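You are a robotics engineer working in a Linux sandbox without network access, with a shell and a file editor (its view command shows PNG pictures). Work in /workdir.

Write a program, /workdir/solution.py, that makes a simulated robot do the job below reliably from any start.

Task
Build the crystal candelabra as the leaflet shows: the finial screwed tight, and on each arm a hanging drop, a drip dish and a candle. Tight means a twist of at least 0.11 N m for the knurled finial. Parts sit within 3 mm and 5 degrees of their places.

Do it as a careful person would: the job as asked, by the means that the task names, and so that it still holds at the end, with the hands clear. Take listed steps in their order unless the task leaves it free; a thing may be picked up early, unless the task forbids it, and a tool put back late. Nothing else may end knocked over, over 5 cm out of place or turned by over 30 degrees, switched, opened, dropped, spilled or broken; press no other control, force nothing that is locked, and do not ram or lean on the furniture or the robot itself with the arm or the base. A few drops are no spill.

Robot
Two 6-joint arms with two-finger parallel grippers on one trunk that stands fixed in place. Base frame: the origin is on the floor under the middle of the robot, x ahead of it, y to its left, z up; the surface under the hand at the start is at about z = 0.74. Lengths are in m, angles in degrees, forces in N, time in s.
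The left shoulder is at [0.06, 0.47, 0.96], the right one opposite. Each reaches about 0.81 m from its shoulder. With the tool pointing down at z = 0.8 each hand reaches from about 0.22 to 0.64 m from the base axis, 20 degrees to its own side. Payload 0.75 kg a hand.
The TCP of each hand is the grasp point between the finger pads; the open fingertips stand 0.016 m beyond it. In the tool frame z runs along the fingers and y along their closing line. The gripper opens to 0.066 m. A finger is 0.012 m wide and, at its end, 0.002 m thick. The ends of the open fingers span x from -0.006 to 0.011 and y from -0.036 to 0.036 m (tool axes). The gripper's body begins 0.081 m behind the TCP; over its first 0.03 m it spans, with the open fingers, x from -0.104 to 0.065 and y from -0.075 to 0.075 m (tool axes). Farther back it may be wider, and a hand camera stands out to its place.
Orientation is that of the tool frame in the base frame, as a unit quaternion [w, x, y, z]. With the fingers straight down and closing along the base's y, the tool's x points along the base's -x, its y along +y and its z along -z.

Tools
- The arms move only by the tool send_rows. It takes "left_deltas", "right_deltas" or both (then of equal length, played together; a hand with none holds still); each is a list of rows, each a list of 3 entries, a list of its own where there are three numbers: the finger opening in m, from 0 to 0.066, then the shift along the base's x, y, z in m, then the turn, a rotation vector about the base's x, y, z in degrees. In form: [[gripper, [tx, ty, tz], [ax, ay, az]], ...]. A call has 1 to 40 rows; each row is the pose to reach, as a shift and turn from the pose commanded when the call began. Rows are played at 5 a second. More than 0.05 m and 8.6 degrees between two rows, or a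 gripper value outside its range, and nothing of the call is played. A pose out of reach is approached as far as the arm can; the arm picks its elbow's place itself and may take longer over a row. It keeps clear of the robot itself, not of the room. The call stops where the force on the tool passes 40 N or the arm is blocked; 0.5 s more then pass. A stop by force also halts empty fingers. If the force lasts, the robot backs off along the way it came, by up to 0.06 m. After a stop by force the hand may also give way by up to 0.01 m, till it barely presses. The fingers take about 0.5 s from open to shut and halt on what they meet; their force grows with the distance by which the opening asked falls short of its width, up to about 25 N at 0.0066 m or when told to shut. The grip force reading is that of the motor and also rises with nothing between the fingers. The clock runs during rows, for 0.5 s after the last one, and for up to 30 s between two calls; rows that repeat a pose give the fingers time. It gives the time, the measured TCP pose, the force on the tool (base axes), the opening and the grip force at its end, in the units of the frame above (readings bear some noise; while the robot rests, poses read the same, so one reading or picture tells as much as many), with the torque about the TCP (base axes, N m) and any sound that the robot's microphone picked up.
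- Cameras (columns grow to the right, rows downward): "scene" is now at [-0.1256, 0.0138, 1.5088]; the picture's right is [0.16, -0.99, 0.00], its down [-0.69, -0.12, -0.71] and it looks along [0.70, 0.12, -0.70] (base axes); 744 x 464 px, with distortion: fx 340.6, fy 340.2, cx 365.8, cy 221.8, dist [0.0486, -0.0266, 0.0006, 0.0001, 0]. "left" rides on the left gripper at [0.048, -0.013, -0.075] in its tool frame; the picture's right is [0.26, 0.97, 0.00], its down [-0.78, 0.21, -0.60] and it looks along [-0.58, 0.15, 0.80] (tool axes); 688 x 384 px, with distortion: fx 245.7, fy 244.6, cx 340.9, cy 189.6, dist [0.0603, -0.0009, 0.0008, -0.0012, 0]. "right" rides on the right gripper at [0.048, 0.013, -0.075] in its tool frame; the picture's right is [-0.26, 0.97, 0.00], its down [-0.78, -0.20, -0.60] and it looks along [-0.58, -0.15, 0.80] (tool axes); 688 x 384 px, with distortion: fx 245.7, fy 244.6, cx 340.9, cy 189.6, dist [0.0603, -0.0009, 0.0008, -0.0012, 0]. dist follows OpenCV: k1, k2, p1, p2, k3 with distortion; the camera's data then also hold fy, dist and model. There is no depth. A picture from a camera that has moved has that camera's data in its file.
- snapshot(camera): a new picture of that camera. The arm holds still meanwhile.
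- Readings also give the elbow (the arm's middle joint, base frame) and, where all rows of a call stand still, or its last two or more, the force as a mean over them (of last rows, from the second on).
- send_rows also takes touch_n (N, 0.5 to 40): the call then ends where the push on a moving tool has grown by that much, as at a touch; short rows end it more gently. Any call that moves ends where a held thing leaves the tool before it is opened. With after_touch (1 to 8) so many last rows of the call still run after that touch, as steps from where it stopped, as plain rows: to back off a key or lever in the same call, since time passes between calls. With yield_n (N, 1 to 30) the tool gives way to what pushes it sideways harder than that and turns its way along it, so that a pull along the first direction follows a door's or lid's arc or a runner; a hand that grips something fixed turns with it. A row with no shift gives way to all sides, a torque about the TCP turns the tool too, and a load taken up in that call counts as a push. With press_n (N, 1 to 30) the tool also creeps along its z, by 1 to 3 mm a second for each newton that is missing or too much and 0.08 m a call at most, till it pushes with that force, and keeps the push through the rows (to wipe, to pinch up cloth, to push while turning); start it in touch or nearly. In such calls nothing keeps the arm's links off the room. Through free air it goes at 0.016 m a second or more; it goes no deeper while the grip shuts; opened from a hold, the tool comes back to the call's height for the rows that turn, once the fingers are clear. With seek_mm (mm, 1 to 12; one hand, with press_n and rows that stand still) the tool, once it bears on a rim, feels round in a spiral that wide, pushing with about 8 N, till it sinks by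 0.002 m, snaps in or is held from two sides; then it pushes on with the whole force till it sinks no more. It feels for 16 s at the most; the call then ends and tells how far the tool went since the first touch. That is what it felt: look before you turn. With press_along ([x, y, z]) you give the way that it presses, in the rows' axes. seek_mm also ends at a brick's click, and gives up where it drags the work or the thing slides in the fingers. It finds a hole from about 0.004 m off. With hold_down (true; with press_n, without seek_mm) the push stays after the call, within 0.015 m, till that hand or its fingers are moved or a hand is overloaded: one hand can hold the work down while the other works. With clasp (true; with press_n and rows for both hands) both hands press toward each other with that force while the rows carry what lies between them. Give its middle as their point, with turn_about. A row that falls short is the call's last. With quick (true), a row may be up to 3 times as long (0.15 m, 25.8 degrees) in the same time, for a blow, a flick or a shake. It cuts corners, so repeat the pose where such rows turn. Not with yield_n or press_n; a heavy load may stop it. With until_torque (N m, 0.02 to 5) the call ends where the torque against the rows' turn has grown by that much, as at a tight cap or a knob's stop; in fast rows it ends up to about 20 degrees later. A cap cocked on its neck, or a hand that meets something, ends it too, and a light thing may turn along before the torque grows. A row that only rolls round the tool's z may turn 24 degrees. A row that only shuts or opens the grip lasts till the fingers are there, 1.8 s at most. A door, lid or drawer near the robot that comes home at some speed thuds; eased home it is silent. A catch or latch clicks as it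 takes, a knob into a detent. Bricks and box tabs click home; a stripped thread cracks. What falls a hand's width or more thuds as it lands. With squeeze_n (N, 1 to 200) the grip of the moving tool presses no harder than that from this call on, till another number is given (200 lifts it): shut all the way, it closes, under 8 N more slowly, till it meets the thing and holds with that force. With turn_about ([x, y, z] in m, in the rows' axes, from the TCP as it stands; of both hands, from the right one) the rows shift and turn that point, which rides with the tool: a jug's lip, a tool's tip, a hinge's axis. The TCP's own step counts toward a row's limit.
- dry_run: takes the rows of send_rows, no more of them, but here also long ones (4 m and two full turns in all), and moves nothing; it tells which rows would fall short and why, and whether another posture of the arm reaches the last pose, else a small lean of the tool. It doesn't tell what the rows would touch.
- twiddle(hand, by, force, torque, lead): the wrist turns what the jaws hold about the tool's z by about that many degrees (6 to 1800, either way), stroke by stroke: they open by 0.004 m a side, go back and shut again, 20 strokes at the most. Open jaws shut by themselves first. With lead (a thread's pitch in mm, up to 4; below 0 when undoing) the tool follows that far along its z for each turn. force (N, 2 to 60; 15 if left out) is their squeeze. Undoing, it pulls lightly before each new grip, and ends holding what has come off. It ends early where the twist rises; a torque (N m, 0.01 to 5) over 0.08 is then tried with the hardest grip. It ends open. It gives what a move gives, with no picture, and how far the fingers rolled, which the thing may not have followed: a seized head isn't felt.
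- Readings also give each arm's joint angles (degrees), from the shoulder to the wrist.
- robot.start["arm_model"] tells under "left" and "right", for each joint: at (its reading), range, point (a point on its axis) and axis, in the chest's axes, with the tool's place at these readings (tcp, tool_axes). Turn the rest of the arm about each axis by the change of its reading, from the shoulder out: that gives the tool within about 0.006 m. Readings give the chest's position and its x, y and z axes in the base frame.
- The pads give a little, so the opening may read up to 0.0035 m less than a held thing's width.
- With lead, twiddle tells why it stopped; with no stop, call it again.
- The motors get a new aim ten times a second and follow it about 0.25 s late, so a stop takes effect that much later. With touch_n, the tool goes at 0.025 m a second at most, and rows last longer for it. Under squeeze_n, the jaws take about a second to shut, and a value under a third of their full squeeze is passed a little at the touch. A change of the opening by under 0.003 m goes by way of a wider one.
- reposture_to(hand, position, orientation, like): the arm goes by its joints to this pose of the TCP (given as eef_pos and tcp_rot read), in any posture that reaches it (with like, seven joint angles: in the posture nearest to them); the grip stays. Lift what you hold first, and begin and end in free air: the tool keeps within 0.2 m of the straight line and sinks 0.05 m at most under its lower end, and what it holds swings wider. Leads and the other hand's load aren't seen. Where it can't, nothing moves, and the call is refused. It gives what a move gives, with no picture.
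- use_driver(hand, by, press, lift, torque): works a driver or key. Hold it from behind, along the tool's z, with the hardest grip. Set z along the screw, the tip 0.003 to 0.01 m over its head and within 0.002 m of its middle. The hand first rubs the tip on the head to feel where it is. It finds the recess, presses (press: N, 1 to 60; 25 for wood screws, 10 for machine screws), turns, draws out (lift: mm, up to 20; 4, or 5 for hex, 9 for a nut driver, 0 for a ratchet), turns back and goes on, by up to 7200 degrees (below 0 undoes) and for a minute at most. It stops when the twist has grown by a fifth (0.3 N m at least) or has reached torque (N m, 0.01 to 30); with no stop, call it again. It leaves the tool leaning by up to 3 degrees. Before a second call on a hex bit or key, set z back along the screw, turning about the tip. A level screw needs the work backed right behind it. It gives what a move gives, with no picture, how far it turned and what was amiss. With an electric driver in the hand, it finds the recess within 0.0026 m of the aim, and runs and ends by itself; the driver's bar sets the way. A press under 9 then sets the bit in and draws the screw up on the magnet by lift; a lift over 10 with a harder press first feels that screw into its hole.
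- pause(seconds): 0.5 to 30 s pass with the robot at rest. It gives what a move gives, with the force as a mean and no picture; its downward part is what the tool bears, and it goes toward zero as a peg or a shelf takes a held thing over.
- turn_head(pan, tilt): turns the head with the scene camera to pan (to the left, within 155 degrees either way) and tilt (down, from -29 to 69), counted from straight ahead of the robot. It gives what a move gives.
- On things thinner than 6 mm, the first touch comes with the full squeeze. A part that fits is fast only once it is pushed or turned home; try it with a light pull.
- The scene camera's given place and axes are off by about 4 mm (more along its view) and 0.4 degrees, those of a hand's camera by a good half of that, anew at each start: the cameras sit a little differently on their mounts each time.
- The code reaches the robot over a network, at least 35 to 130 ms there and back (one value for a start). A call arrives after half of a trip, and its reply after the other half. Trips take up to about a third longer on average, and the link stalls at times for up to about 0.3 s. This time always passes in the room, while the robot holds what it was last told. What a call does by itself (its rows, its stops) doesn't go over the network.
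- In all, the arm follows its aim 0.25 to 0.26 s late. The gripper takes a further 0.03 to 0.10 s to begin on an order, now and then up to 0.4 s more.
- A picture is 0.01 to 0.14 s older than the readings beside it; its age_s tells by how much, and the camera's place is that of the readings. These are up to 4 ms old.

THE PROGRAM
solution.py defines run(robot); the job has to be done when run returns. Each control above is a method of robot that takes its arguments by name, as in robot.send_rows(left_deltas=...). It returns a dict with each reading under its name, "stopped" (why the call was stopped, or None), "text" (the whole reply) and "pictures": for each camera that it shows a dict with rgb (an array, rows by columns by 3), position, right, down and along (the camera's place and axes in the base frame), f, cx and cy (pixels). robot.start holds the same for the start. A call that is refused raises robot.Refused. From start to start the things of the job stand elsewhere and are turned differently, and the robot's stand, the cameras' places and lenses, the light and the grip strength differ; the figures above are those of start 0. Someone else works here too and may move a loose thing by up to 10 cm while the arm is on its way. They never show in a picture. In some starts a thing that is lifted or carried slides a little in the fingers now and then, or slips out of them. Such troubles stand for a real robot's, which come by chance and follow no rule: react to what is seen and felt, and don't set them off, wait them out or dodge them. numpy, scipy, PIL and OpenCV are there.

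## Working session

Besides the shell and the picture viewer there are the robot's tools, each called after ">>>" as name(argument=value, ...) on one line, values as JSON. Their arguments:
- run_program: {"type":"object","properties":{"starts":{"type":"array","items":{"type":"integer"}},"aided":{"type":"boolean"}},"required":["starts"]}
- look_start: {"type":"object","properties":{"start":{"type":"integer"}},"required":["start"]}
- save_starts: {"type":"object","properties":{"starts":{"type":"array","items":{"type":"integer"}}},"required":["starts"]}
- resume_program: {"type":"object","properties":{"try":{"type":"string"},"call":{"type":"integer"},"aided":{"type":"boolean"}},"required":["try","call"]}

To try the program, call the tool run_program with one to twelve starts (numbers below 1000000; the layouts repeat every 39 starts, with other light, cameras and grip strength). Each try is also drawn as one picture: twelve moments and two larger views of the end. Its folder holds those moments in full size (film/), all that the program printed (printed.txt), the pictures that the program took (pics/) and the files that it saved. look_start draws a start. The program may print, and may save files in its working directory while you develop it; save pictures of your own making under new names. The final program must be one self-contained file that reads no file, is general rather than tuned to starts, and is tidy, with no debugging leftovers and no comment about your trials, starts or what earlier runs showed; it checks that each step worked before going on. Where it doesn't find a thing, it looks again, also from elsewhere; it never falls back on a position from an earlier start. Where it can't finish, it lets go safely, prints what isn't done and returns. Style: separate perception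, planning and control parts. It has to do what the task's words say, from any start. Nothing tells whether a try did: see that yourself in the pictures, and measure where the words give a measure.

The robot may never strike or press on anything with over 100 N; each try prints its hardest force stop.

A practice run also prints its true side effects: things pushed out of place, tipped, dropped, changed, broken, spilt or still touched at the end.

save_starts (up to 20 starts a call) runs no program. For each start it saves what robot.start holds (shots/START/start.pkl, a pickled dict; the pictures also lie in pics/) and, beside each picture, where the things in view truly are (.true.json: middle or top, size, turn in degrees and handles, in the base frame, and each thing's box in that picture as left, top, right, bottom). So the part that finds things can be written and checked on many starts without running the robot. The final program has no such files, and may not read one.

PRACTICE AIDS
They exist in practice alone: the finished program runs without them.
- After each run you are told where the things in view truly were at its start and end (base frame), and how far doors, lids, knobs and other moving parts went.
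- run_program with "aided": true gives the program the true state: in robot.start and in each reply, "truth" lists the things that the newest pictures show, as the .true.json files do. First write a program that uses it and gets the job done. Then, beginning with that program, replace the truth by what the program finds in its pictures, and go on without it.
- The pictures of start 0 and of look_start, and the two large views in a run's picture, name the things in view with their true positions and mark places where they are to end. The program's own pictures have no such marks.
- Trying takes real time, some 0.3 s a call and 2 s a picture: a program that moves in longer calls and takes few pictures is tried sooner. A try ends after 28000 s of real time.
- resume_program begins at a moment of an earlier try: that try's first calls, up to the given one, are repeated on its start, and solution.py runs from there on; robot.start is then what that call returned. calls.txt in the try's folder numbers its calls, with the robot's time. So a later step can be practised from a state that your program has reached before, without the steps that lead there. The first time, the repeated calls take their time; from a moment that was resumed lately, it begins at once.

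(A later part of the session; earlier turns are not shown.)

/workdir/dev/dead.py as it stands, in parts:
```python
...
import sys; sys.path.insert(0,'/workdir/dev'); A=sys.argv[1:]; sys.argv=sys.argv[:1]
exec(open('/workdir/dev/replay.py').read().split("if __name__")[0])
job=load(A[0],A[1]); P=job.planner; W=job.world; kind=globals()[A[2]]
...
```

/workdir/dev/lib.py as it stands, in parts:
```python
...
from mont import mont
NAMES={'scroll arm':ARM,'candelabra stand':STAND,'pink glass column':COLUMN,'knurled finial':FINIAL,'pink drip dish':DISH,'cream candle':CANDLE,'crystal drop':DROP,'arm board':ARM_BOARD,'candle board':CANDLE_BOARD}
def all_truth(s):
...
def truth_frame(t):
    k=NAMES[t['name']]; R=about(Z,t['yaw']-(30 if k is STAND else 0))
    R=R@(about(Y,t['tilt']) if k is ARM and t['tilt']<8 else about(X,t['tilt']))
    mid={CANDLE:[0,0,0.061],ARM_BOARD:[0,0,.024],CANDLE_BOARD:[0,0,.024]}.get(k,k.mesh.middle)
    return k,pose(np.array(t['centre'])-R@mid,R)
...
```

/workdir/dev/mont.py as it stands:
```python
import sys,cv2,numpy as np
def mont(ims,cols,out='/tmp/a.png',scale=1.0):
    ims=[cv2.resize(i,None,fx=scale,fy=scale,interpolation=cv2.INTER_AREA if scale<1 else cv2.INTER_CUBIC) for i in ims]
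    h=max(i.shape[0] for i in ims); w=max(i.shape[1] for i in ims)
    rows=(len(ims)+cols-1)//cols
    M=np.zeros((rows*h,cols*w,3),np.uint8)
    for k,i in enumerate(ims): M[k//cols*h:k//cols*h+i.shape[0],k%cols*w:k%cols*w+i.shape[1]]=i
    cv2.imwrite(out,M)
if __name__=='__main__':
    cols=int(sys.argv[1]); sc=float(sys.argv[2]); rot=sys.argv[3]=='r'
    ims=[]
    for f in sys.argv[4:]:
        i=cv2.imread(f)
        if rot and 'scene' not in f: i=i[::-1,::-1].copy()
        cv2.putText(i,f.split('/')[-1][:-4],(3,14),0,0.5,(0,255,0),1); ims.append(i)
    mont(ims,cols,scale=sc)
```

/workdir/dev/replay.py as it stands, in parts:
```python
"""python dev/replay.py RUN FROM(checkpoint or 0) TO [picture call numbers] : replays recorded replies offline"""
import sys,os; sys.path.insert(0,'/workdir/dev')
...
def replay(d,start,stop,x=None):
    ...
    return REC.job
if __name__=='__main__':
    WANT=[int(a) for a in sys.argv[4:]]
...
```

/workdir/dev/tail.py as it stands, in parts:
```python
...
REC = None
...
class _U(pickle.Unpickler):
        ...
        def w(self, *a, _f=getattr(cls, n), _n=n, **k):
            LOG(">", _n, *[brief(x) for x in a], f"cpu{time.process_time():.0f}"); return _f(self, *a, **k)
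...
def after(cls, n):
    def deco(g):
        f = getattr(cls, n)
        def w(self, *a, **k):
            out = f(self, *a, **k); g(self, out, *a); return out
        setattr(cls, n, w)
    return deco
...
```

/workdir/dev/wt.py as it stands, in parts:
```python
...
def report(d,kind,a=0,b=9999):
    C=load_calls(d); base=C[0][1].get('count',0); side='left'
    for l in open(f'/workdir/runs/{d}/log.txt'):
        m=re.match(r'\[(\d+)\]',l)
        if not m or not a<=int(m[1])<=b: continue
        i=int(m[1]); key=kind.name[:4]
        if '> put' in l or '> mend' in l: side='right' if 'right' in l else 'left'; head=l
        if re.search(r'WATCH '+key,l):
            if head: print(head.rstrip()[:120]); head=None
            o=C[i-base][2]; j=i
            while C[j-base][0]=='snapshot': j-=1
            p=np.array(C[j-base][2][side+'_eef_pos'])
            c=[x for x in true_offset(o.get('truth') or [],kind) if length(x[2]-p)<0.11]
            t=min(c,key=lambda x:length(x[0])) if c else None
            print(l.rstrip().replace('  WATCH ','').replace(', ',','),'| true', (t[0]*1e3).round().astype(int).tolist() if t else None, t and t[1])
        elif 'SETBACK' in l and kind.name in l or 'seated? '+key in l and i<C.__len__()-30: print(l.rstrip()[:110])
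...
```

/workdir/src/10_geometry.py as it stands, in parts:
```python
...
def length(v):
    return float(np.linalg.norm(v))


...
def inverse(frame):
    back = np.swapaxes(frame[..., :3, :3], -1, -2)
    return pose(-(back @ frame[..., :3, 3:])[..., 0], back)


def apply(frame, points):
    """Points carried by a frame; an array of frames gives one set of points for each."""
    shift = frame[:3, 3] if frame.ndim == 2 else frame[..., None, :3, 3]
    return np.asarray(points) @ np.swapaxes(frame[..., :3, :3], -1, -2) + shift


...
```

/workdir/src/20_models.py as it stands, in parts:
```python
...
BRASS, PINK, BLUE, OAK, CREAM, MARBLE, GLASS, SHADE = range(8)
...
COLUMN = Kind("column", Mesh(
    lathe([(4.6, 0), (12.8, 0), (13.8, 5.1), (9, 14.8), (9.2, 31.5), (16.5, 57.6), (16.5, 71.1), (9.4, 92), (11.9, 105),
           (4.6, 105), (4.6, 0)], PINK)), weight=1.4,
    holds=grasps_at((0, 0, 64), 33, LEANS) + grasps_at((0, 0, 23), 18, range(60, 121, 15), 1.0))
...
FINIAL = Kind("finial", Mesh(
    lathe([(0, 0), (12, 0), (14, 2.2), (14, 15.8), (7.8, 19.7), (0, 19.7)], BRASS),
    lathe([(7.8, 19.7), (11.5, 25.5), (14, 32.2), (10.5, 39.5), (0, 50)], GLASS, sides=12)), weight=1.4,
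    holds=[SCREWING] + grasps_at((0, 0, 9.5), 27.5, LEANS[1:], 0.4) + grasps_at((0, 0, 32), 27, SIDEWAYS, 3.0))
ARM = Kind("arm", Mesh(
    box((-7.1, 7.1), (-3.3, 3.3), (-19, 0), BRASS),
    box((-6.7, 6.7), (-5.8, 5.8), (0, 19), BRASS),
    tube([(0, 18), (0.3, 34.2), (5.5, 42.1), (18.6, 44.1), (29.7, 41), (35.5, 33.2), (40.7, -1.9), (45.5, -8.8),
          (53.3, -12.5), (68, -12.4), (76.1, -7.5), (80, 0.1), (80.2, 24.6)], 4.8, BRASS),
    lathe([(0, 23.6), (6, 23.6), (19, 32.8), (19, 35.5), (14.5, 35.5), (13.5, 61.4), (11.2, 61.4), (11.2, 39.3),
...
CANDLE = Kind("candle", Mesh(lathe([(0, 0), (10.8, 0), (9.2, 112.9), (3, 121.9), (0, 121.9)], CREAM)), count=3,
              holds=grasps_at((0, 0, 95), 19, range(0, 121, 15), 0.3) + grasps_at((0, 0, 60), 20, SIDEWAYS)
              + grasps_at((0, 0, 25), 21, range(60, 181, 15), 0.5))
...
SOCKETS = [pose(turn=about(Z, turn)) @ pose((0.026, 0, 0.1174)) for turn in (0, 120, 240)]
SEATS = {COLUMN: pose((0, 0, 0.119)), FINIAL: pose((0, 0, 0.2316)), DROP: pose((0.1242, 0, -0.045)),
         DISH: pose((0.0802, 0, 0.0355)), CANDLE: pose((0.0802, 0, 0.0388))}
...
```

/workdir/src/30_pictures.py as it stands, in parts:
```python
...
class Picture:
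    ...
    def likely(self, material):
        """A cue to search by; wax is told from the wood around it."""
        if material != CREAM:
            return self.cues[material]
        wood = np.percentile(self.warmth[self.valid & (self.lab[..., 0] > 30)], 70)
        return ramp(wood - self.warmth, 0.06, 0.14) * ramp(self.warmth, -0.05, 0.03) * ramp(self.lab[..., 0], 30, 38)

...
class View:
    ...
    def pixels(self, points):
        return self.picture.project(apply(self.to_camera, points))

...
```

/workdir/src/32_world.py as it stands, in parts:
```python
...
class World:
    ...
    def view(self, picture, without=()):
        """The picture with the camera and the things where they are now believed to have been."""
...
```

```bash
cd /workdir && sed -n '/^class Grasp/,/^def linkage/p' src/20_models.py | head -150; grep -n "def side_views" -A32 src/50_planning.py
```

```text
class Grasp:
    frame: np.ndarray  # the tool in the part's frame
    width: float
    cost: float = 0.0
    axis: np.ndarray = None  # the way in which the gripped stretch runs, in the part's frame
    handicap: float = 0.0  # a further cost for putting the part in, where it may twist in the fingers
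    spare: float = SPARE

    @property
    def opening(self):
        return min(self.width + self.spare, WIDE_OPEN)


def grasps_at(spot, width, leans, cost=0.0, axis=Z, turns=(0,), pad=PAD, handicap=0.0):
    """Grasps across a stretch of a part; a lean of 0 comes down its axis and a turn of 0 closes along y."""
    found = []
    for lean, turn, roll in itertools.product(leans, turns, (0, 180)):
        tool = aligning(Z, axis) @ about(Z, turn) @ about(Y, 180 - lean) @ about(Z, roll)
        found.append(Grasp(pose(np.array(spot) * MM - tool @ pad, tool), width * MM, cost, unit(axis), handicap))
    return found


@dataclass(eq=False)
class Kind:
    name: str
    mesh: Mesh
    round: bool = True
    count: int = 1
    lying: float = 90  # the tilt of a round part that has fallen over
    weight: float = 0.4  # in N
    leeway: float = 0.003  # by how much the gripped width may differ from the grasp's
    holds: list = field(default_factory=list)

    @property
    def material(self):
        return self.mesh.material[0]

    @cached_property
    def grasps(self):
        """The holds in which only the pads touch the part."""
        def gap(grasp, opening, back):
            spheres = hand_spheres(opening)
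            return (self.distance(apply(grasp.frame, spheres[:, :3] - back * Z)) - spheres[:, 3]).min()
        return [grasp for grasp in self.holds if gap(grasp, grasp.width, 0) > -0.0025
                and min(gap(grasp, grasp.opening, back) for back in (0, 0.012, 0.025, 0.04)) > 0.002]

    @cached_property
    def costs(self):
        return np.array([grasp.cost for grasp in self.grasps])

    @property
    def spins(self):
        """The turns that leave the part looking the same."""
        return pose(turn=turns_about(2, np.arange(0, 360 if self.round else 1, 15)))

    @cached_property
    def holding_hands(self):
        """The middles of the gripper's spheres in each grasp."""
        return np.array([apply(grasp.frame, working_hand(grasp.width)[:, :3]) for grasp in self.grasps])

    @cache
    def partners(self, index):
        """Which grasps leave room for the other hand to take the part over with this one."""
        grasp = self.grasps[index]
        spheres = working_hand(grasp.width)
        return np.any([sphere_gaps(self.holding_hands, spheres[:, 3], centres, spheres[:, 3]) > HAND_GAP + 0.001
                       for centres in apply(self.spins[::2] @ grasp.frame, spheres[:, :3])], axis=0)

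    @cached_property
    def core(self):
        """Points just inside the part, where it has its main colour."""
        points, materials, normals = self.surface
        points = (points - 0.0015 * normals)[materials == self.material]
        points = points[np.unique(np.floor(points / 0.008), axis=0, return_index=True)[1]]
        return points[::1 + len(points) // 90]

    @cached_property
    def resting_turns(self):
        """Ways in which the part may lie about."""
        if not self.round:
            return Rotation.random(2500, random_state=0).as_matrix()
        tilts = turns_about(0, np.array([0, 15, 30, 180] if self.lying == 180 else [0, self.lying, 180]))
        headings = turns_about(2, np.arange(0, 360, 20))
        return (headings[:, None, None] @ tilts[:, None] @ headings[::3]).reshape(-1, 3, 3)

    @cached_property
    def steady_turns(self):
        """Ways to set the part down, and what speaks against each."""
        headings = turns_about(2, np.arange(0, 360, 20))
        if not self.round:
            sides = (headings[:, None] @ turns_about(0, np.array([-90, 90]))).reshape(-1, 3, 3)
            return sides, np.zeros(len(sides))
        upright = headings if self.mesh.vertices[self.mesh.vertices[:, 2] < MM, 0].max() > 0.01 else headings[:0]
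        fallen = (headings[:, None] @ about(X, self.lying) @ headings[::2]).reshape(-1, 3, 3)
        return np.r_[upright, fallen], np.r_[np.zeros(len(upright)), np.full(len(fallen), 4)]

    @property
    def wobble(self):
        """How much a search may turn the part about the room's axes, in radians."""
        return [0.15] * 3 if not self.round or self.lying == 180 else [0, 0, 0.25]

    @cached_property
    def surface(self):
        """Points strewn densely over the surface, with the material and the normal at each."""
        corners = self.mesh.vertices[self.mesh.faces]
        area = np.linalg.norm(np.cross(corners[:, 1] - corners[:, 0], corners[:, 2] - corners[:, 0]), axis=1) / 2
        random = np.random.default_rng(0)
        faces = random.choice(len(area), int(2.5 * area.sum() / self.cell ** 2), p=area / area.sum())
        points = np.einsum("nk,nki->ni", random.dirichlet(np.ones(3), len(faces)), corners[faces])
        return points, self.mesh.material[faces], self.mesh.normals[faces]

    @property
    def cell(self):
        return 0.0015 if self.mesh.radius < 0.1 else 0.003

    @cached_property
    def shell(self):
        """A few surface points that stand for the part where it moves."""
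        points = self.surface[0]
        return points[np.unique(np.floor(points / 0.011), axis=0, return_index=True)[1]]

    @cached_property
    def distances(self):
        points = self.surface[0]
        corner = points.min(0) - 0.012
        cells = tuple(np.rint((points - corner) / self.cell).astype(int).T)
        nearest = np.full(np.rint((points.max(0) + 0.012 - corner) / self.cell).astype(int) + 1, -1, np.int32)
        nearest[cells] = np.arange(len(points))
        hits = nearest[tuple(ndimage.distance_transform_edt(nearest < 0, return_distances=False, return_indices=True))]
        centres = np.moveaxis(np.indices(nearest.shape, np.float32), 0, -1) * self.cell + corner.astype(np.float32)
        gap = np.linalg.norm(centres - points.astype(np.float32)[hits], axis=-1)
        return corner, np.where(ndimage.binary_fill_holes(nearest >= 0) & (nearest < 0), -gap, gap)

    def distance(self, points):
        """The distance from the part to points in its frame; an underestimate far away."""
        corner, grid = self.distances
        place = (points - corner) / self.cell
        inside = np.clip(place, 0, np.array(grid.shape) - 1)
        near = grid[tuple(np.moveaxis(np.rint(inside).astype(int), -1, 0))]
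        beyond = np.linalg.norm(place - inside, axis=-1) * self.cell
        return np.where(beyond > 0, np.hypot(near, beyond), near)


def fork():
    outline = [(81, -10), (138.2, -10), (138.2, -2.7), (121.7, -2.7), (121.7, 2.7), (138.2, 2.7), (138.2, 10), (81, 10)]
    vertices, faces, _ = skin([[(x, y, z) for x, y in outline] for z in (17.4, 20.3)], BRASS)
    lid = np.array([(0, 1, 2), (0, 2, 3), (0, 3, 4), (0, 4, 7), (4, 5, 6), (4, 6, 7)])
    return vertices, np.r_[faces, lid[:, ::-1], lid + 8], BRASS


662:    def side_views(self, worker, placing):
663-        """Viewpoints for the free hand that show a part's way into its seat from the side, past the working hand."""
664-        kind, hover = placing.body.kind, placing.tool(short_of(placing.body.kind, 0))
665-        seated = placing.tool(np.zeros(3))
666-        tools = np.array([hover, placing.tool(short_of(kind, WAITING)), (hover + seated) / 2, seated, backed(seated, 0.05)])
667-        centres, radii = worker.spheres(worker.joints_for(tools)[0], worker.opening + 0.006)
668-        hands = [np.c_[each, radii] for each in centres]
669-        loads = [np.insert(apply(tool @ placing.body.local, kind.shell[::4]), 3, 0, axis=1) for tool in tools]
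670-        marks = kind.core[np.argsort(np.linalg.norm(kind.core - TIPS[kind], axis=1))[:40:4]]
671-        marks, point = apply(hover @ placing.body.local, marks), apply(hover, placing.tip)
672-        own = unit(point - apply(hover, self.world.cameras[worker.side].local[:3, 3]))
673-
674-        def dislike(eyes):
675-            ways = unit(point - eyes)
676-            return (3 * (ways @ placing.way) ** 2 + 2 * (ways[:, 2] + 0.4) ** 2 + 3 * ramp(np.abs(ways @ own), 0.5, 1)
677-                    + 5 * screened(eyes, marks, hands[0]).mean(1))
678-        return self.viewpoints(self.other(worker), point, [0.17, 0.22, 0.28, 0.35], dislike, np.concatenate(hands + loads))
```

```bash
cd /workdir && cat src/40_finding.py
```

```text
# ======================================================================================================================
# Perception: finding things
# ======================================================================================================================

LAYERS = TABLE + CELL * np.arange(0.5, 42)


def find_boards(view):
    """The two blue boards, as (kind, frame); the one with more blocks in the right places is the candle board."""
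    warmth = view.picture.warmth
    blue = ramp(np.percentile(warmth, 1) - warmth, -0.2, -0.1)
    plan = view.from_above(blue, BOARD_TOP) > 0.5
    count, labels, stats, _ = cv2.connectedComponentsWithStats(ndimage.binary_opening(plan, iterations=2).astype(np.uint8))
    frames = []
    for label in 1 + np.argsort(-stats[1:, cv2.CC_STAT_AREA])[:2]:
        corners = cv2.boxPoints(cv2.minAreaRect(np.argwhere(labels == label).astype(np.float32))) * CELL + PLAN_CORNER
        short, long = sorted([corners[1] - corners[0], corners[2] - corners[1]], key=length)
        if abs(length(short) - 0.24) < 0.05 and abs(length(long) - 0.32) < 0.06:
            frames.append(pose((*corners.mean(0), TABLE), about(Z, wrapped(heading(long), 180) - 90)))
    if len(frames) < 2:
        return []
    blocks = np.array([holder[:3, 3] + 0.015 * Z for kind in (DROP, CANDLE) for holder in HOLDERS[kind]])
    frames.sort(key=lambda frame: sample(blue, view.pixels(apply(frame, blocks))[None]).mean())
    return list(zip((CANDLE_BOARD, ARM_BOARD), frames))


def find_leaflet(view):
    """The frame at the middle of the leaflet's lower edge, with z up the card: where paper meets the table."""
    grid = lambda ys, zs: np.array(list(itertools.product([0], ys, zs)))
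    across, lean = np.linspace(-0.95, 0.95, 16) * LEAFLET_HALF, about(Y, LEAFLET_LEAN)
    face = grid(across, [0.006, 0.016, 0.03]) @ lean.T
    around = np.r_[grid(across, [0.006, 0.016]) @ about(Y, -90).T,
                   grid(np.array([-1.15, -1.06, 1.06, 1.15]) * LEAFLET_HALF, [0.01, 0.03, 0.05]) @ lean.T]
    places = np.array(list(itertools.product(np.arange(0.5, 0.86, 0.008), np.arange(-0.25, 0.36, 0.02), [TABLE])))
    frames = pose(places[:, None], turns_about(2, np.arange(-18, 19, 3))).reshape(-1, 4, 4)
    warmth = view.picture.warmth
    wood = np.percentile(view.from_above(warmth, TABLE)[100:200, 150:350], 70)
    paper = ramp(wood - warmth, 0.04, 0.16) * ramp(warmth, -0.15, -0.05) * (1 - view.picture.cues[SHADE])
    on, off = (sample(paper, view.pixels(apply(frames, points))).mean(1) for points in (face, around))
    return frames[np.argmax(on - off)] @ pose(turn=lean)


def find_stand(view):
    """The place on the table where the stand's outline matches best."""
    steps = np.array(list(itertools.product(*[np.arange(-0.05, 0.05, 0.004)] * 2, [0])))
    options = []
    for x, y in itertools.product(np.arange(0.3, 0.71, 0.1), np.arange(-0.4, 0.51, 0.1)):
        line = view.outline(STAND.mesh, pose((x, y, TABLE)))
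        if len(line) > 30:
            places = steps + (x, y, TABLE)
            scores = view.likeness(line, view.pixels(places[:, None] + line.points)) / len(line)
            options.append((scores.max(), places[scores.argmax()]))
    return pose(max(options, key=lambda option: option[0])[1])


def socket_turn(views, stand):
    """By how much the stand must be turned for its sockets to lie on the dark spots of the hub, and how dark they are."""
    turns = np.arange(-60, 60, 2.0)
    spots = np.concatenate([apply(socket, np.outer([-0.003, 0, 0.003], X)) for socket in SOCKETS])
    points = apply(stand.frame @ pose(turn=turns_about(2, turns)), spots)
    darkness = np.zeros(len(turns))
    for view in views:
        pixels = view.pixels(points)
        depths = apply(view.to_camera, points)[..., 2]
        seen = view.picture.shows(pixels) & ~view.hidden(pixels.reshape(-1, 2), depths.ravel(), np.zeros((0, 3, 3)),
                                                         stand).reshape(depths.shape)
        if seen.mean() > 0.5:
            light = sample(view.picture.lab[..., 0], pixels)
            darkness += (seen * (1 - light / np.median(light[seen]))).mean(1)
    return turns[darkness.argmax()], darkness.max()


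def arms_turn(view, stand, arms):
    """By how much the stand must be turned for the arms on it to match the picture."""
    def score(turn):
        frames = [stand.frame @ pose(turn=about(Z, turn)) @ arm.local for arm in arms]
        lines = [view.outline(ARM.mesh, frame, arm) for frame, arm in zip(frames, arms)]
        return sum(view.likeness(line, line.pixels[None])[0] for line in lines if len(line))
    half = 60 if len(arms) == 3 else 180
    return max(np.arange(-half, half, 2.0), key=score)


@dataclass
class Verdict:
    weight: float  # above zero if the part may well be there, and the higher the more edges it explains
    merit: float  # from 0 to 1
    fit: Fit


class Search:
    """Finds loose parts: colours in several pictures vote for cells over the table, and edges decide on the poses."""

    def __init__(self, world, pictures, without=()):
        self.world, self.views = world, [world.view(picture, without) for picture in pictures]
        self.free = [view.picture.valid.astype(np.uint8) for view in self.views]
        for view, free in zip(self.views, self.free):
            pixels = np.moveaxis(np.indices(free.shape)[::-1], 0, -1)
            free[view.picture.rays(pixels) @ view.frame[2, :3] > 0] = 0
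            for screen in view.screens.values():
                self.explain(free, *screen)
            for ball in view.balls[view.balls[:, 2] > 0.02]:
                cv2.circle(free, view.picture.project(ball[:3]).astype(int).tolist(),
                           int(view.picture.focal[0] * ball[3] / ball[2]), 0, -1)

    @staticmethod
    def explain(free, facets, materials):
        """Takes the pixels of a known thing out of the vote; parts may lie on the boards."""
        for corners in np.rint(np.clip(facets[materials != BLUE, :, :2], -3e4, 3e4)).astype(np.int32):
            cv2.fillConvexPoly(free, corners, 0)

    def votes(self, material):
        """For each cell, from -1 to 1, how well the pictures agree that it holds an unknown thing of this material."""
        total = np.zeros((len(LAYERS),) + PLAN_SHAPE + (2,), np.float32)
        for view, free in zip(self.views, self.free):
            cue = view.picture.likely(material)
            image = np.dstack([2 * cue - 1, np.ones_like(cue)]) * cv2.erode(free, np.ones((3, 3), np.uint8))[..., None]
            for layer, height in zip(total, LAYERS):
                layer += view.from_above(image, height)
        return total[..., 0] / (total[..., 1] + 1.2)

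    def spots(self, votes, most=8):
        """The middles of the densest clusters of votes."""
        cells = np.pad(np.maximum(votes - 0.15, 0), [(0, -size % 3) for size in votes.shape])
        density = ndimage.gaussian_filter(cells.reshape(-1, 3, cells.shape[1] // 3, 3, cells.shape[2] // 3, 3).mean((1, 3, 5)), 0.7)
        peaks = np.argwhere((density == ndimage.maximum_filter(density, 3)) & (density > 0.012))
        peaks = peaks[np.argsort(-density[tuple(peaks.T)])]
        places = np.roll(3 * peaks + 1, -1, axis=1) * CELL + (*PLAN_CORNER, LAYERS[0])
        return places[self.world.near_the_work(places)][:most]

    def rested(self, kind, frames):
        """Round parts come to lie on what is under them."""
        points = apply(frames, kind.shell)
        return shifted(frames, np.multiply.outer((self.world.floor(points) - points[..., 2]).max(-1), Z)) if kind.round else frames

    def lookalikes(self, kind, frame):
        """Other ways round in which a round part may lie where it seems to be: end for end, and upright."""
        turns, middle = np.array([frame[:3, :3] @ about(X, 180), np.eye(3)]), kind.core.mean(0)
        frames = pose(apply(frame, middle) - turns @ middle, turns)
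        return [frames[0], self.rested(kind, frames[1])] if kind.round else []

    def proposals(self, kind):
        """Poses that put the part's body into the votes, the best first."""
        votes = self.votes(kind.material)
        spots, core, random = self.spots(votes), kind.core, np.random.default_rng(0)
        if not len(spots):
            return []

        def score(frames):
            points = apply(frames, core)
            cells = np.rint((points - (*PLAN_CORNER, LAYERS[0])) / CELL).astype(int)
            cells = np.clip(np.roll(cells, 1, axis=-1), 0, np.array(votes.shape) - 1)
            return np.where(points[..., 2] < TABLE - 0.002, -1, votes[tuple(np.moveaxis(cells, -1, 0))]).mean(-1)

        turns = kind.resting_turns
        thickest = core[(np.linalg.norm(core - core[:, None], axis=-1) < 0.016).sum(1).argmax()]
        frames = self.rested(kind, pose(spots[:, None] - turns @ thickest, turns).reshape(-1, 4, 4))
        frames = distinct(kind, frames[np.argsort(-score(frames))[:400]], 0.012, 40)
        for size in np.geomspace(1, 0.2, 10):
            steps = random.normal(size=(len(frames), 30, 6)) * size * np.r_[[0.005] * 3, kind.wobble]
            steps[:, 0] = 0
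            spins = Rotation.from_rotvec(steps[..., 3:].reshape(-1, 3)).as_matrix().reshape(len(frames), -1, 3, 3)
            turns = spins @ frames[:, None, :3, :3]
            middles = apply(frames, kind.mesh.middle[None])
            trials = self.rested(kind, pose(middles + steps[..., :3] - turns @ kind.mesh.middle, turns))
            frames = trials[np.arange(len(frames)), score(trials).argmax(1)]
        scores = score(frames)
        order = np.argsort(-scores)
        return list(distinct(kind, frames[order[scores[order] > -0.15]], 0.012, 10))

    def verdict(self, kind, guess, spread):
        """The fit from this guess in the nearest views, and how good it is."""
        middle = apply(guess, kind.mesh.middle)
        views = sorted(self.views, key=lambda view: length(view.frame[:3, 3] - middle) - view.picture.shows(view.pixels(middle)))
        fit = fit_model(kind, guess, spread, views[:5])
        if fit is None:
            return Verdict(-1, 0, None)
        points = apply(fit.frame, kind.shell)
        afloat = ramp(abs((points[:, 2] - self.world.floor(points)).min()), 0.003, 0.008)
        odd = afloat + kind.round * (fit.frame[2, 2] < -0.7) + 2 * ramp(fit.glass, 0.45, 0.15)
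        merit = fit.support * fit.colour ** 0.7 * fit.points / (fit.points + 5) * 0.85 ** odd
        return Verdict((merit - 0.4) * fit.points ** 0.3, merit, fit)

    def ranked(self, kind, guesses):
        verdicts = [self.verdict(kind, guess, spread_of(2.5, 0.15 / kind.mesh.radius)) for guess in guesses]
        return sorted([verdict for verdict in verdicts if verdict.weight > 0], key=lambda verdict: -verdict.weight)

    def move(self, body, fit):
        base = np.eye(4) if body.parent is None else body.parent.frame
        self.world.place(body, inverse(base) @ fit.frame, spread_of(0.01, 0.01))
        self.world.loosen(body, spread_of(2.5, 0.06 / body.kind.mesh.radius) + 4 * np.linalg.inv(
            fit.information + np.linalg.inv(spread_of(5, 5))))

    def accept(self, kind, fit, sure=False):
        if self.world.missing(kind) and not self.world.crowded(kind, fit.frame):
            body = self.world.add(kind, fit.frame, np.eye(6))
            body.sure = sure
            self.move(body, fit)
            for view, free in zip(self.views, self.free):
                if view.may_show(kind.mesh, fit.frame):
                    view.screens[body] = view.facets(kind.mesh, fit.frame)
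                    self.explain(free, *view.screens[body])

    def in_holders(self, kind):
        for board in self.world.all(ARM_BOARD if kind is ARM else CANDLE_BOARD):
            for holder in HOLDERS[kind]:
                verdict = self.verdict(kind, board.frame @ holder, spread_of([2, 2, 1], 2))
                if verdict.merit > 0.4:
                    self.accept(kind, verdict.fit, True)

    def anywhere(self, kind, enough):
        """Takes the fits that explain the most edges first, and tries again with what is left."""
        wanted = None
        while 0 < self.world.missing(kind) != wanted:
            wanted = self.world.missing(kind)
            verdicts = self.ranked(kind, self.proposals(kind))
            verdicts += self.ranked(kind, [frame for verdict in verdicts[:4] for frame in self.lookalikes(kind, verdict.fit.frame)])
            for verdict in sorted(verdicts, key=lambda verdict: -verdict.weight):
                if verdict.merit > enough:
                    self.accept(kind, verdict.fit)

    def reconsider(self, body, guesses):
        """Moves a known part to a better fit, if one of the guesses leads to one; returns the merit, 0 if it fits nowhere."""
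        verdicts = self.ranked(body.kind, [body.frame, *guesses])
        if verdicts and len(distinct(body.kind, np.array([body.frame, verdicts[0].fit.frame]), 0.006, 2)) == 2:
            self.move(body, verdicts[0].fit)
        if verdicts:
            body.misses = 0
        return verdicts[0].merit if verdicts else 0

    def reconsider_loose(self, body):
        middle = body.kind.core.mean(0)
        near = [frame for frame in self.proposals(body.kind) if length(apply(frame - body.frame, middle)) < 0.03]
        return self.reconsider(body, near + self.lookalikes(body.kind, body.frame))

    def unexplained(self):
        """Spots that have the colour of a missing part."""
        materials = {kind.material for kind in PARTS if self.world.missing(kind)}
        return [spot for material in sorted(materials) for spot in self.spots(self.votes(material), 3)]

    def run(self, enough):
        for kind in HOLDERS:
            if self.world.missing(kind):
                self.in_holders(kind)
        for kind in (ARM, COLUMN, DISH, FINIAL, DROP, CANDLE):
            self.anywhere(kind, enough)


def distinct(kind, frames, apart, most):
    """The frames, without those that put the part much where an earlier one does."""
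    marks = apply(frames, kind.mesh.middle + kind.mesh.radius * (np.array([Z, -Z]) if kind.round else np.r_[np.eye(3), [-X]]))
    chosen, free = [], np.ones(len(frames), bool)
    while free.any() and len(chosen) < most:
        chosen.append(free.argmax())
        free &= np.linalg.norm(marks - marks[chosen[-1]], axis=-1).max(1) > apart
    return frames[chosen]
```

```bash
cd /workdir && sed -n '/^def fork/,/^def linkage/p' src/20_models.py | sed -n '8,75p'; grep -n "def viewpoints" -A28 src/50_planning.py; grep -h "> put" runs/02[34]_start*/log.txt | grep "w19" | sed 's/.*<//; s/ at.*//; s/ c[0-9.]*//' | awk '{print $3,$4}' | sort | uniq -c
```

```text
def board(*blocks):
    return Mesh(box((-120, 120), (-160, 160), (0, 14), BLUE),
                *[box((x - half, x + half), (y - half, y + half), (13, top), OAK) for x, y, half, top in blocks])


LEANS = range(0, 181, 15)
SIDEWAYS = range(30, 151, 15)
ALL_ROUND = range(0, 360, 30)

STAND = Kind("stand", Mesh(
    lathe([(0, 0), (80, 0), (80, 22.7), (74.9, 26.2), (0, 26.2)], MARBLE, sides=48),
    lathe([(33.4, 25), (33.4, 29.9), (10.9, 47.3), (8.9, 54.9), (15.6, 67), (9, 79.8), (12.2, 85.7), (33.7, 90.8),
           (39.8, 97.1), (39.8, 119), (0, 119)], BRASS, sides=36),
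    lathe([(3.7, 118), (3.7, 235), (0, 235)], BRASS, sides=12),
    *[slab([(7.1, 4, 118.5), (7.1, 4, 119.05), (0, 0, 119.05)], SHADE, (26, 0, 0), turn) for turn in (0, 120, 240)]),
    round=False, leeway=0.0055,
    holds=grasps_at((0, 0, 55), 27, range(55, 81, 5), turns=range(0, 360, 15), pad=PAD - 0.004 * Z)
    + grasps_at((0, 0, 67), 31, range(55, 81, 5), turns=range(0, 360, 15), pad=PAD - 0.004 * Z))
COLUMN = Kind("column", Mesh(
    lathe([(4.6, 0), (12.8, 0), (13.8, 5.1), (9, 14.8), (9.2, 31.5), (16.5, 57.6), (16.5, 71.1), (9.4, 92), (11.9, 105),
           (4.6, 105), (4.6, 0)], PINK)), weight=1.4,
    holds=grasps_at((0, 0, 64), 33, LEANS) + grasps_at((0, 0, 23), 18, range(60, 121, 15), 1.0))
SCREWING = grasps_at((0, 0, 9.5), 27.5, [0], pad=0.007 * Z)[0]  # along the axis, so that the wrist's roll turns the finial
FINIAL = Kind("finial", Mesh(
    lathe([(0, 0), (12, 0), (14, 2.2), (14, 15.8), (7.8, 19.7), (0, 19.7)], BRASS),
    lathe([(7.8, 19.7), (11.5, 25.5), (14, 32.2), (10.5, 39.5), (0, 50)], GLASS, sides=12)), weight=1.4,
    holds=[SCREWING] + grasps_at((0, 0, 9.5), 27.5, LEANS[1:], 0.4) + grasps_at((0, 0, 32), 27, SIDEWAYS, 3.0))
ARM = Kind("arm", Mesh(
    box((-7.1, 7.1), (-3.3, 3.3), (-19, 0), BRASS),
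    box((-6.7, 6.7), (-5.8, 5.8), (0, 19), BRASS),
    tube([(0, 18), (0.3, 34.2), (5.5, 42.1), (18.6, 44.1), (29.7, 41), (35.5, 33.2), (40.7, -1.9), (45.5, -8.8),
          (53.3, -12.5), (68, -12.4), (76.1, -7.5), (80, 0.1), (80.2, 24.6)], 4.8, BRASS),
    lathe([(0, 23.6), (6, 23.6), (19, 32.8), (19, 35.5), (14.5, 35.5), (13.5, 61.4), (11.2, 61.4), (11.2, 39.3),
           (0, 39.3)], BRASS, (80.2, 0, 0)),
    fork()), round=False, count=3, weight=1.6,
    holds=grasps_at((80.2, 0, 48), 28, range(0, 136, 15), 0.3, turns=(90, 270))
    + grasps_at((80.2, 0, 48), 28, range(0, 136, 15), 0.3, turns=(60, 120, 240, 300), handicap=1.6)
    + grasps_at((80.2, 0, 48), 28, range(0, 136, 15), 0.5, turns=(0, 30, 150, 180, 210, 330), handicap=5)
    + grasps_at((37, 0, 24), 9.6, range(0, 136, 15), 1.0, axis=(-0.15, 0, 1), turns=ALL_ROUND, handicap=5)
    + grasps_at((14, 0, 44), 9.6, range(0, 91, 15), 1.0, turns=(0, 180), handicap=6)
    + grasps_at((0, 0, 12), 11.6, range(0, 136, 15), 0.6, turns=(0, 90, 180, 270), handicap=1))
DROP = Kind("drop", Mesh(
    lathe([(0, 65.1), (2.1, 65.1), (7.4, 66.9), (7.4, 78), (5.6, 80), (0, 80)], BRASS, sides=16),
    lathe([(1.4, 51), (1.4, 66)], BRASS, sides=10),
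    lathe([(0, 0), (9, 14), (8, 42.5), (1.5, 51.5), (0, 51.5)], GLASS, sides=12)), count=3,
    holds=grasps_at((0, 0, 73), 14.8, range(0, 136, 15), pad=PAD + 0.002 * Z)
    + grasps_at((0, 0, 24), 17.5, range(60, 181, 15), 1.0))
DISH = Kind("dish", Mesh(
    lathe([(14.8, 0), (19, 0), (26.8, 5.1), (27.5, 14), (25.5, 14), (24.4, 7.8), (14.8, 2.8), (14.8, 0)], PINK, sides=32)),
    count=3, lying=180, holds=grasps_at((0, 0, 10), 54.5, LEANS))
CANDLE = Kind("candle", Mesh(lathe([(0, 0), (10.8, 0), (9.2, 112.9), (3, 121.9), (0, 121.9)], CREAM)), count=3,
              holds=grasps_at((0, 0, 95), 19, range(0, 121, 15), 0.3) + grasps_at((0, 0, 60), 20, SIDEWAYS)
              + grasps_at((0, 0, 25), 21, range(60, 181, 15), 0.5))
ARM_BOARD = Kind("arm board", board(*[(-30, y, 13.9, 48.7) for y in (-100, 0, 100)], (-90, 60, 3.3, 38)), round=False)
CANDLE_BOARD = Kind("candle board", board(*[(x, -110, 15.9, 48.7) for x in (-80, 0, 80)],
                                          *[(x, 100, 17.2, 34.7) for x in (-80, 0, 80)]), round=False)

PARTS = (COLUMN, FINIAL, ARM, DROP, DISH, CANDLE)
HOLDERS = {ARM: [pose((-0.03, y, 0.0487), about(Y, 3)) for y in (-0.1, 0, 0.1)],
           DROP: [pose((x, -0.11, 0.014)) for x in (-0.08, 0, 0.08)],
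           CANDLE: [pose((x, 0.1, 0.014)) for x in (-0.08, 0, 0.08)]}

# Where the parts belong: column, finial and arms in the stand's frame, the others in their arm's.
SOCKETS = [pose(turn=about(Z, turn)) @ pose((0.026, 0, 0.1174)) for turn in (0, 120, 240)]
SEATS = {COLUMN: pose((0, 0, 0.119)), FINIAL: pose((0, 0, 0.2316)), DROP: pose((0.1242, 0, -0.045)),
         DISH: pose((0.0802, 0, 0.0355)), CANDLE: pose((0.0802, 0, 0.0388))}
DROOP = pose(turn=about(Y, 2.2))  # how an arm comes to rest in its socket
# Offsets from the seat: where the part first meets its counterpart, and where its straight way in ends.
632:    def viewpoints(self, limb, point, distances, dislike, busy=np.zeros((0, 4))):
633-        """Free postures from which the hand's camera sees the point, the best first. dislike(eyes) rates places for the
634-        camera, and the busy spheres are kept clear of."""
635-        mount = self.world.cameras[limb.side].local
636-        grids = np.meshgrid(np.arange(10, 101, 15), np.arange(0, 360, 20), np.arange(0, 360, 45), distances)
637-        leans, turns, rolls, distances = (grid.ravel() for grid in grids)
638-        turn = turns_about(2, turns) @ turns_about(1, 180 - leans) @ turns_about(2, rolls)
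639-        sight = unit(mount[:3, 2] - 0.35 * mount[:3, 1])  # the picture's upper half is free of the fingers
640-        eyes = point - distances[:, None] * (turn @ sight)
641-        joints, room = limb.joints_for(pose(eyes - turn @ mount[:3, 3], turn))
642-        costs = shortfall(room, 15) + np.abs((joints - limb.joints) * [1, 1, 1, 0.5, 0.5, 0.3]).max(1) / 100 + 8 * distances
643-        eyes, joints, costs = eyes[room > 3], joints[room > 3], costs[room > 3]
644-        if not len(joints):
645-            return joints
646-        lines = point + (eyes[:, None] - point) * np.linspace(0.25, 0.9, 12)[:, None]
647-        costs += dislike(eyes) + 2.5 * shortfall(self.gaps(lines, 0, self.solids(limb)), 0.015)
648-        joints = joints[np.argsort(costs)[:400]]
649-        free = self.travel_gaps(limb, joints, WIDE_OPEN) > 0.025
650-        if len(busy):
651-            free &= sphere_gaps(*limb.spheres(joints, WIDE_OPEN), busy[:, :3], busy[:, 3]) > 0.04
652-        return joints[free]
653-
654-    def lookouts(self, limb, point, distance, sights):
655-        """Viewpoints that look down on a low point or aslant at a high one, and not along the earlier sights."""
656-        def dislike(eyes):
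657-            ways = unit(point - eyes)
658-            slope = 3 * np.maximum(ways[:, 2] + 0.8, 0) if point[2] < TABLE + 0.085 else 5 * (ways[:, 2] + 0.45) ** 2
659-            return slope + sum(4 * ramp(ways @ sight, 0.75, 1) for sight in sights)
660-        return self.viewpoints(limb, point, [distance, 1.3 * distance], dislike)
      1 h0.0 lean11
      2 h0.0 lean12
      3 h0.0 lean13
      3 h0.0 lean15
      1 h0.0 lean17
      1 h0.0 lean19
      1 h0.0 lean29
      1 h0.0 lean30
      1 h0.0 lean75
      2 h0.0 lean76
```

```bash
cd /workdir && cat > dev/ev.py <<'EOF'
"""python dev/ev.py KIND RUNPREFIX.. : replays every put of that kind with the present source; believed minus true middle (mm) at each watch"""
import sys,re
exec(open('/workdir/dev/replay.py').read().split("if __name__")[0])
from lib import truth_frame
LOG=lambda *a:None
say=lambda *a:(sys.stdout.write(' '.join(map(str,a))+'\n'),sys.stdout.flush())
KIND=globals()[sys.argv[1]]; ERR=[]
@after(Skills,'watch')
def _(s,out,hand,p,*a):
    if p.body.kind is not KIND: return
    truth=REC.C[REC.count-REC.base][2].get('truth') or []
    T=lambda n:[t for t in truth if n in t['name'] and 'board' not in t['name']]
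    seats=[truth_frame(t)[1]@s for t in T('stand' if KIND in (COLUMN,FINIAL,ARM) else 'scroll arm') for s in (SOCKETS if KIND is ARM else [SEATS[KIND]])]
    mid=np.array([0,0,.061]) if KIND is CANDLE else KIND.mesh.middle
    if not seats or not T(KIND.name): return
    seat=min(seats,key=lambda f:length((f-p.seat.frame)[:3,3]))
    t=min(T(KIND.name),key=lambda t:length(t['centre']-p.body.middle))
    e=apply(inverse(p.seat.frame)@p.body.frame,mid)-apply(inverse(seat),np.array(t['centre']))
    if length(e)<0.05: ERR[-1].append(e*1e3)
def episodes(d):
    L=open(f'/workdir/runs/{d}/log.txt').read().splitlines(); ck=None; out=[]; cur=None
    for l in L:
        m=re.match(r'\[(\d+)\]',l)
        if not m: continue
        i=int(m[1])
        if 'checkpoint' in l:
            if cur and cur[2]: out.append((cur[0],i,cur[1]))
            ck=i; cur=None
        elif '> put' in l: cur=[ck,l.split('<')[1].split(' at')[0],False]
        elif 'WATCH '+KIND.name[:4] in l and cur: cur[2]=True
    return out
if __name__=='__main__':
  for pre in sys.argv[2:]:
    for d in sorted(glob.glob(f'/workdir/runs/{pre}*')):
        d=d.split('/')[-1]
        for a,b,head in episodes(d):
            ERR.append([])
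            try: replay(d,a,b-1)
            except Exception as e: say('  EXC',repr(e)[:80])
            E=np.array(ERR[-1]).reshape(-1,3)
            if len(E): say(d[4:],a,head,'n',len(E),'err',np.hypot(E[:,0],E[:,1]).round(1).tolist()[:9],'z',E[:,2].mean().round(1))
  E=np.concatenate([np.array(e).reshape(-1,3)[:4] for e in ERR]); r=np.hypot(E[:,0],E[:,1]); say('median',np.median(r).round(2),'90%',np.percentile(r,90).round(2),'max',r.max().round(1))
EOF
export OMP_NUM_THREADS=1 OPENBLAS_NUM_THREADS=1; (time python dev/ev.py CANDLE 024_start7 024_start8 > /tmp/ev_a.txt) 2>&1 | grep real & python dev/ev.py CANDLE 024_start9 > /tmp/ev_b.txt; wait; cat /tmp/ev_a.txt /tmp/ev_b.txt | cut -c1-140
```

```text
real	1m57.065s
start79 818 right c1.0 w20 h0.0 lean48 tool49 n 5 err [2.8, 2.4, 1.8, 2.0, 1.3] z -0.9
start79 851 right c3.1 w20 h0.0 lean74 tool75 n 1 err [0.3] z -0.4
start79 871 left c0.5 w19 h0.0 lean30 tool29 n 5 err [1.4, 0.7, 0.2, 0.9, 1.2] z -0.6
start79 907 right c3.5 w20 h0.0 lean75 tool75 n 4 err [1.5, 0.9, 0.6, 0.4] z -1.9
start81 842 right c0.8 w20 h0.0 lean45 tool46 n 5 err [2.2, 1.4, 2.0, 2.0, 1.2] z -0.5
start81 877 right c2.4 w20 h0.0 lean57 tool57 n 4 err [0.7, 0.4, 2.9, 2.5] z -0.2
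start81 925 left c0.5 w19 h0.0 lean29 tool28 n 5 err [0.5, 0.6, 0.7, 0.4, 0.5] z -0.7
start83 553 right c0.5 w20 h0.0 lean30 tool29 n 5 err [1.4, 1.5, 4.2, 3.9, 3.7] z -0.5
start83 587 right c0.5 w20 h0.0 lean29 tool29 n 6 err [1.8, 1.1, 1.7, 0.2, 1.5, 1.1] z -0.8
start83 642 left c0.3 w19 h0.0 lean12 tool11 n 5 err [0.9, 1.4, 0.7, 0.6, 1.0] z -1.2
start85 562 right c0.5 w20 h0.0 lean28 tool30 n 7 err [1.3, 0.6, 0.8, 0.7, 0.5, 0.4, 2.3] z -0.4
start85 602 right c0.8 w20 h0.0 lean45 tool44 n 4 err [0.5, 0.4, 0.8, 0.1] z -0.2
start85 633 right c1.3 w20 h0.0 lean45 tool45 n 4 err [1.1, 0.3, 1.0, 2.3] z -0.6
start86 752 right c0.6 w20 h0.0 lean30 tool31 n 7 err [0.9, 0.5, 1.6, 0.2, 0.5, 1.6, 1.4] z -0.8
start86 791 right c1.1 w20 h0.0 lean47 tool47 n 6 err [1.3, 1.4, 2.2, 1.7, 2.7, 2.3] z -0.1
start86 830 right c2.5 w19 h0.0 lean76 tool74 n 4 err [2.2, 2.6, 1.8, 2.6] z -0.3
start87 668 right c0.4 w20 h0.0 lean29 tool28 n 7 err [1.0, 0.7, 2.1, 1.1, 3.2, 2.7, 1.4] z -1.6
start87 709 right c0.4 w20 h0.0 lean29 tool28 n 5 err [0.8, 1.3, 0.7, 0.8, 2.0] z 0.0
start87 741 right c0.4 w20 h0.0 lean29 tool31 n 7 err [0.3, 0.4, 0.6, 1.0, 0.3, 0.8, 1.1] z -1.3
start88 604 right c0.5 w20 h0.0 lean29 tool30 n 5 err [1.5, 1.4, 2.5, 3.4, 1.8] z -0.8
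start88 638 right c0.5 w20 h0.0 lean30 tool29 n 4 err [1.8, 1.3, 3.2, 1.2] z -1.2
start88 682 left c0.3 w19 h0.0 lean12 tool11 n 5 err [0.5, 0.5, 1.2, 0.5, 1.2] z -0.1
median 1.1 90% 2.5 max 4.2
start93 672 right c0.6 w20 h0.0 lean29 tool29 n 5 err [0.2, 0.1, 0.9, 0.5, 2.1] z -0.9
start93 705 right c0.7 w20 h0.0 lean29 tool30 n 5 err [1.0, 1.0, 0.9, 0.8, 1.9] z -0.6
start93 753 left c0.4 w19 h0.0 lean15 tool14 n 11 err [1.5, 2.3, 5.8, 6.8, 11.9, 12.2, 17.7, 20.2, 13.9] z -1.8
start93 796 left c1.0 w19 h0.0 lean13 tool13 n 11 err [5.2, 6.0, 5.5, 5.3, 6.0, 7.2, 8.1, 9.0, 10.2] z -1.3
start93 839 left c1.4 w19 h0.0 lean19 tool18 n 11 err [10.8, 12.5, 13.2, 16.9, 19.5, 19.5, 23.4, 24.8, 17.3] z -3.1
start93 885 left c2.2 w19 h0.0 lean17 tool17 n 5 err [11.0, 12.0, 9.0, 12.2, 13.1] z -1.6
start95 620 right c0.7 w20 h0.0 lean29 tool30 n 5 err [0.4, 0.8, 0.3, 0.3, 1.2] z -1.1
start95 655 right c0.6 w20 h0.0 lean28 tool27 n 4 err [0.7, 0.3, 0.3, 0.9] z 0.1
start95 685 right c2.5 w19 h0.0 lean75 tool74 n 5 err [0.6, 1.6, 1.1, 1.6, 1.2] z -0.3
start96 670 right c0.4 w20 h0.0 lean29 tool30 n 5 err [0.7, 0.9, 3.5, 1.9, 3.4] z -0.7
start96 705 right c0.5 w20 h0.0 lean29 tool28 n 5 err [0.7, 0.4, 1.9, 1.4, 2.8] z -0.8
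start96 737 right c0.5 w20 h0.0 lean29 tool29 n 7 err [0.7, 0.2, 0.5, 2.4, 1.0, 1.0, 0.7] z -0.6
start98 669 right c0.4 w20 h0.0 lean29 tool31 n 7 err [0.7, 0.5, 2.7, 0.5, 2.3, 1.3, 2.5] z -0.6
start98 711 right c1.6 w20 h0.0 lean57 tool56 n 4 err [0.7, 1.1, 2.4, 1.7] z 0.2
start98 742 right c1.1 w20 h0.0 lean60 tool59 n 4 err [0.6, 0.6, 1.8, 1.5] z -0.5
start99 599 right c0.6 w20 h0.0 lean29 tool30 n 5 err [1.3, 1.5, 1.6, 1.3, 1.0] z -1.0
start99 631 right c0.6 w20 h0.0 lean29 tool29 n 6 err [0.7, 0.6, 1.4, 0.4, 3.1, 2.4] z -0.4
start99 668 right c2.5 w19 h0.0 lean76 tool75 n 4 err [1.3, 1.2, 2.1, 1.9] z -0.7
median 1.24 90% 8.77 max 16.9
```

```bash
cd /workdir && cat > /tmp/c1.py <<'EOF'
import sys
exec(open('/workdir/dev/replay.py').read().split("if __name__")[0])
LOG=lambda *a:None
ims=[]
def HOOK(w,p):
    if REC.count==CALL and len(ims)<12 and p.camera==CAM:
        v=w.view(p); b=[b for b in w.bodies if isinstance(b.parent,Limb)][0]
        c=v.pixels(apply(b.frame,np.array([0,0,0.02]))).astype(int); x0,y0=np.clip(c-70,0,p.size-140)
        crop=lambda a:cv2.resize(a[y0:y0+140,x0:x0+140][::-1,::-1],None,fx=2,fy=2,interpolation=cv2.INTER_NEAREST)
        g=lambda a:np.dstack([(a*255).astype(np.uint8)]*3)
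        ims.append(np.vstack([crop(p.rgb[...,::-1]),crop(g(p.cues[BRASS])),crop(g(p.likely(CREAM)))]))
for d,ck,CALL,CAM in [('024_start93',753,758,'left'),('024_start93',753,764,'left'),('024_start83',553,None,'right'),('024_start96',670,None,'right'),('024_start88',604,None,'right'),('024_start79',818,None,'right')]:
    if CALL is None:
        import re
        CALL=[int(m) for m in re.findall(r'\[(\d+)\]   WATCH cand',open(f'/workdir/runs/{d}/log.txt').read()) if int(m)>ck][2]
    replay(d,ck,CALL+1)
cv2.imwrite('/tmp/a.png',np.hstack(ims))
EOF
export OMP_NUM_THREADS=1 OPENBLAS_NUM_THREADS=1; python /tmp/c1.py; grep -n "def hand_spheres" -A22 src/20_models.py; grep -n handicap src/50_planning.py
```

```text
372:def hand_spheres(opening):
373-    """Spheres (x, y, z, radius) that cover the gripper, in the tool frame; the fingers' come first."""
374-    finger = FINGER + [0, opening / 2, 0, 0]
375-    return np.r_[finger, finger * [1, -1, 1, 1], HOUSING]
376-
377-
378-def working_hand(width):
379-    """The gripper's spheres with the fingers both shut on a width and opened round it."""
380-    return np.r_[hand_spheres(min(width + SPARE, WIDE_OPEN))[:-len(HOUSING)], hand_spheres(width)]
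327:        extra = (np.array([grasp.handicap for grasp in grasps]) + 1.2 * unseen)[:, None]
```

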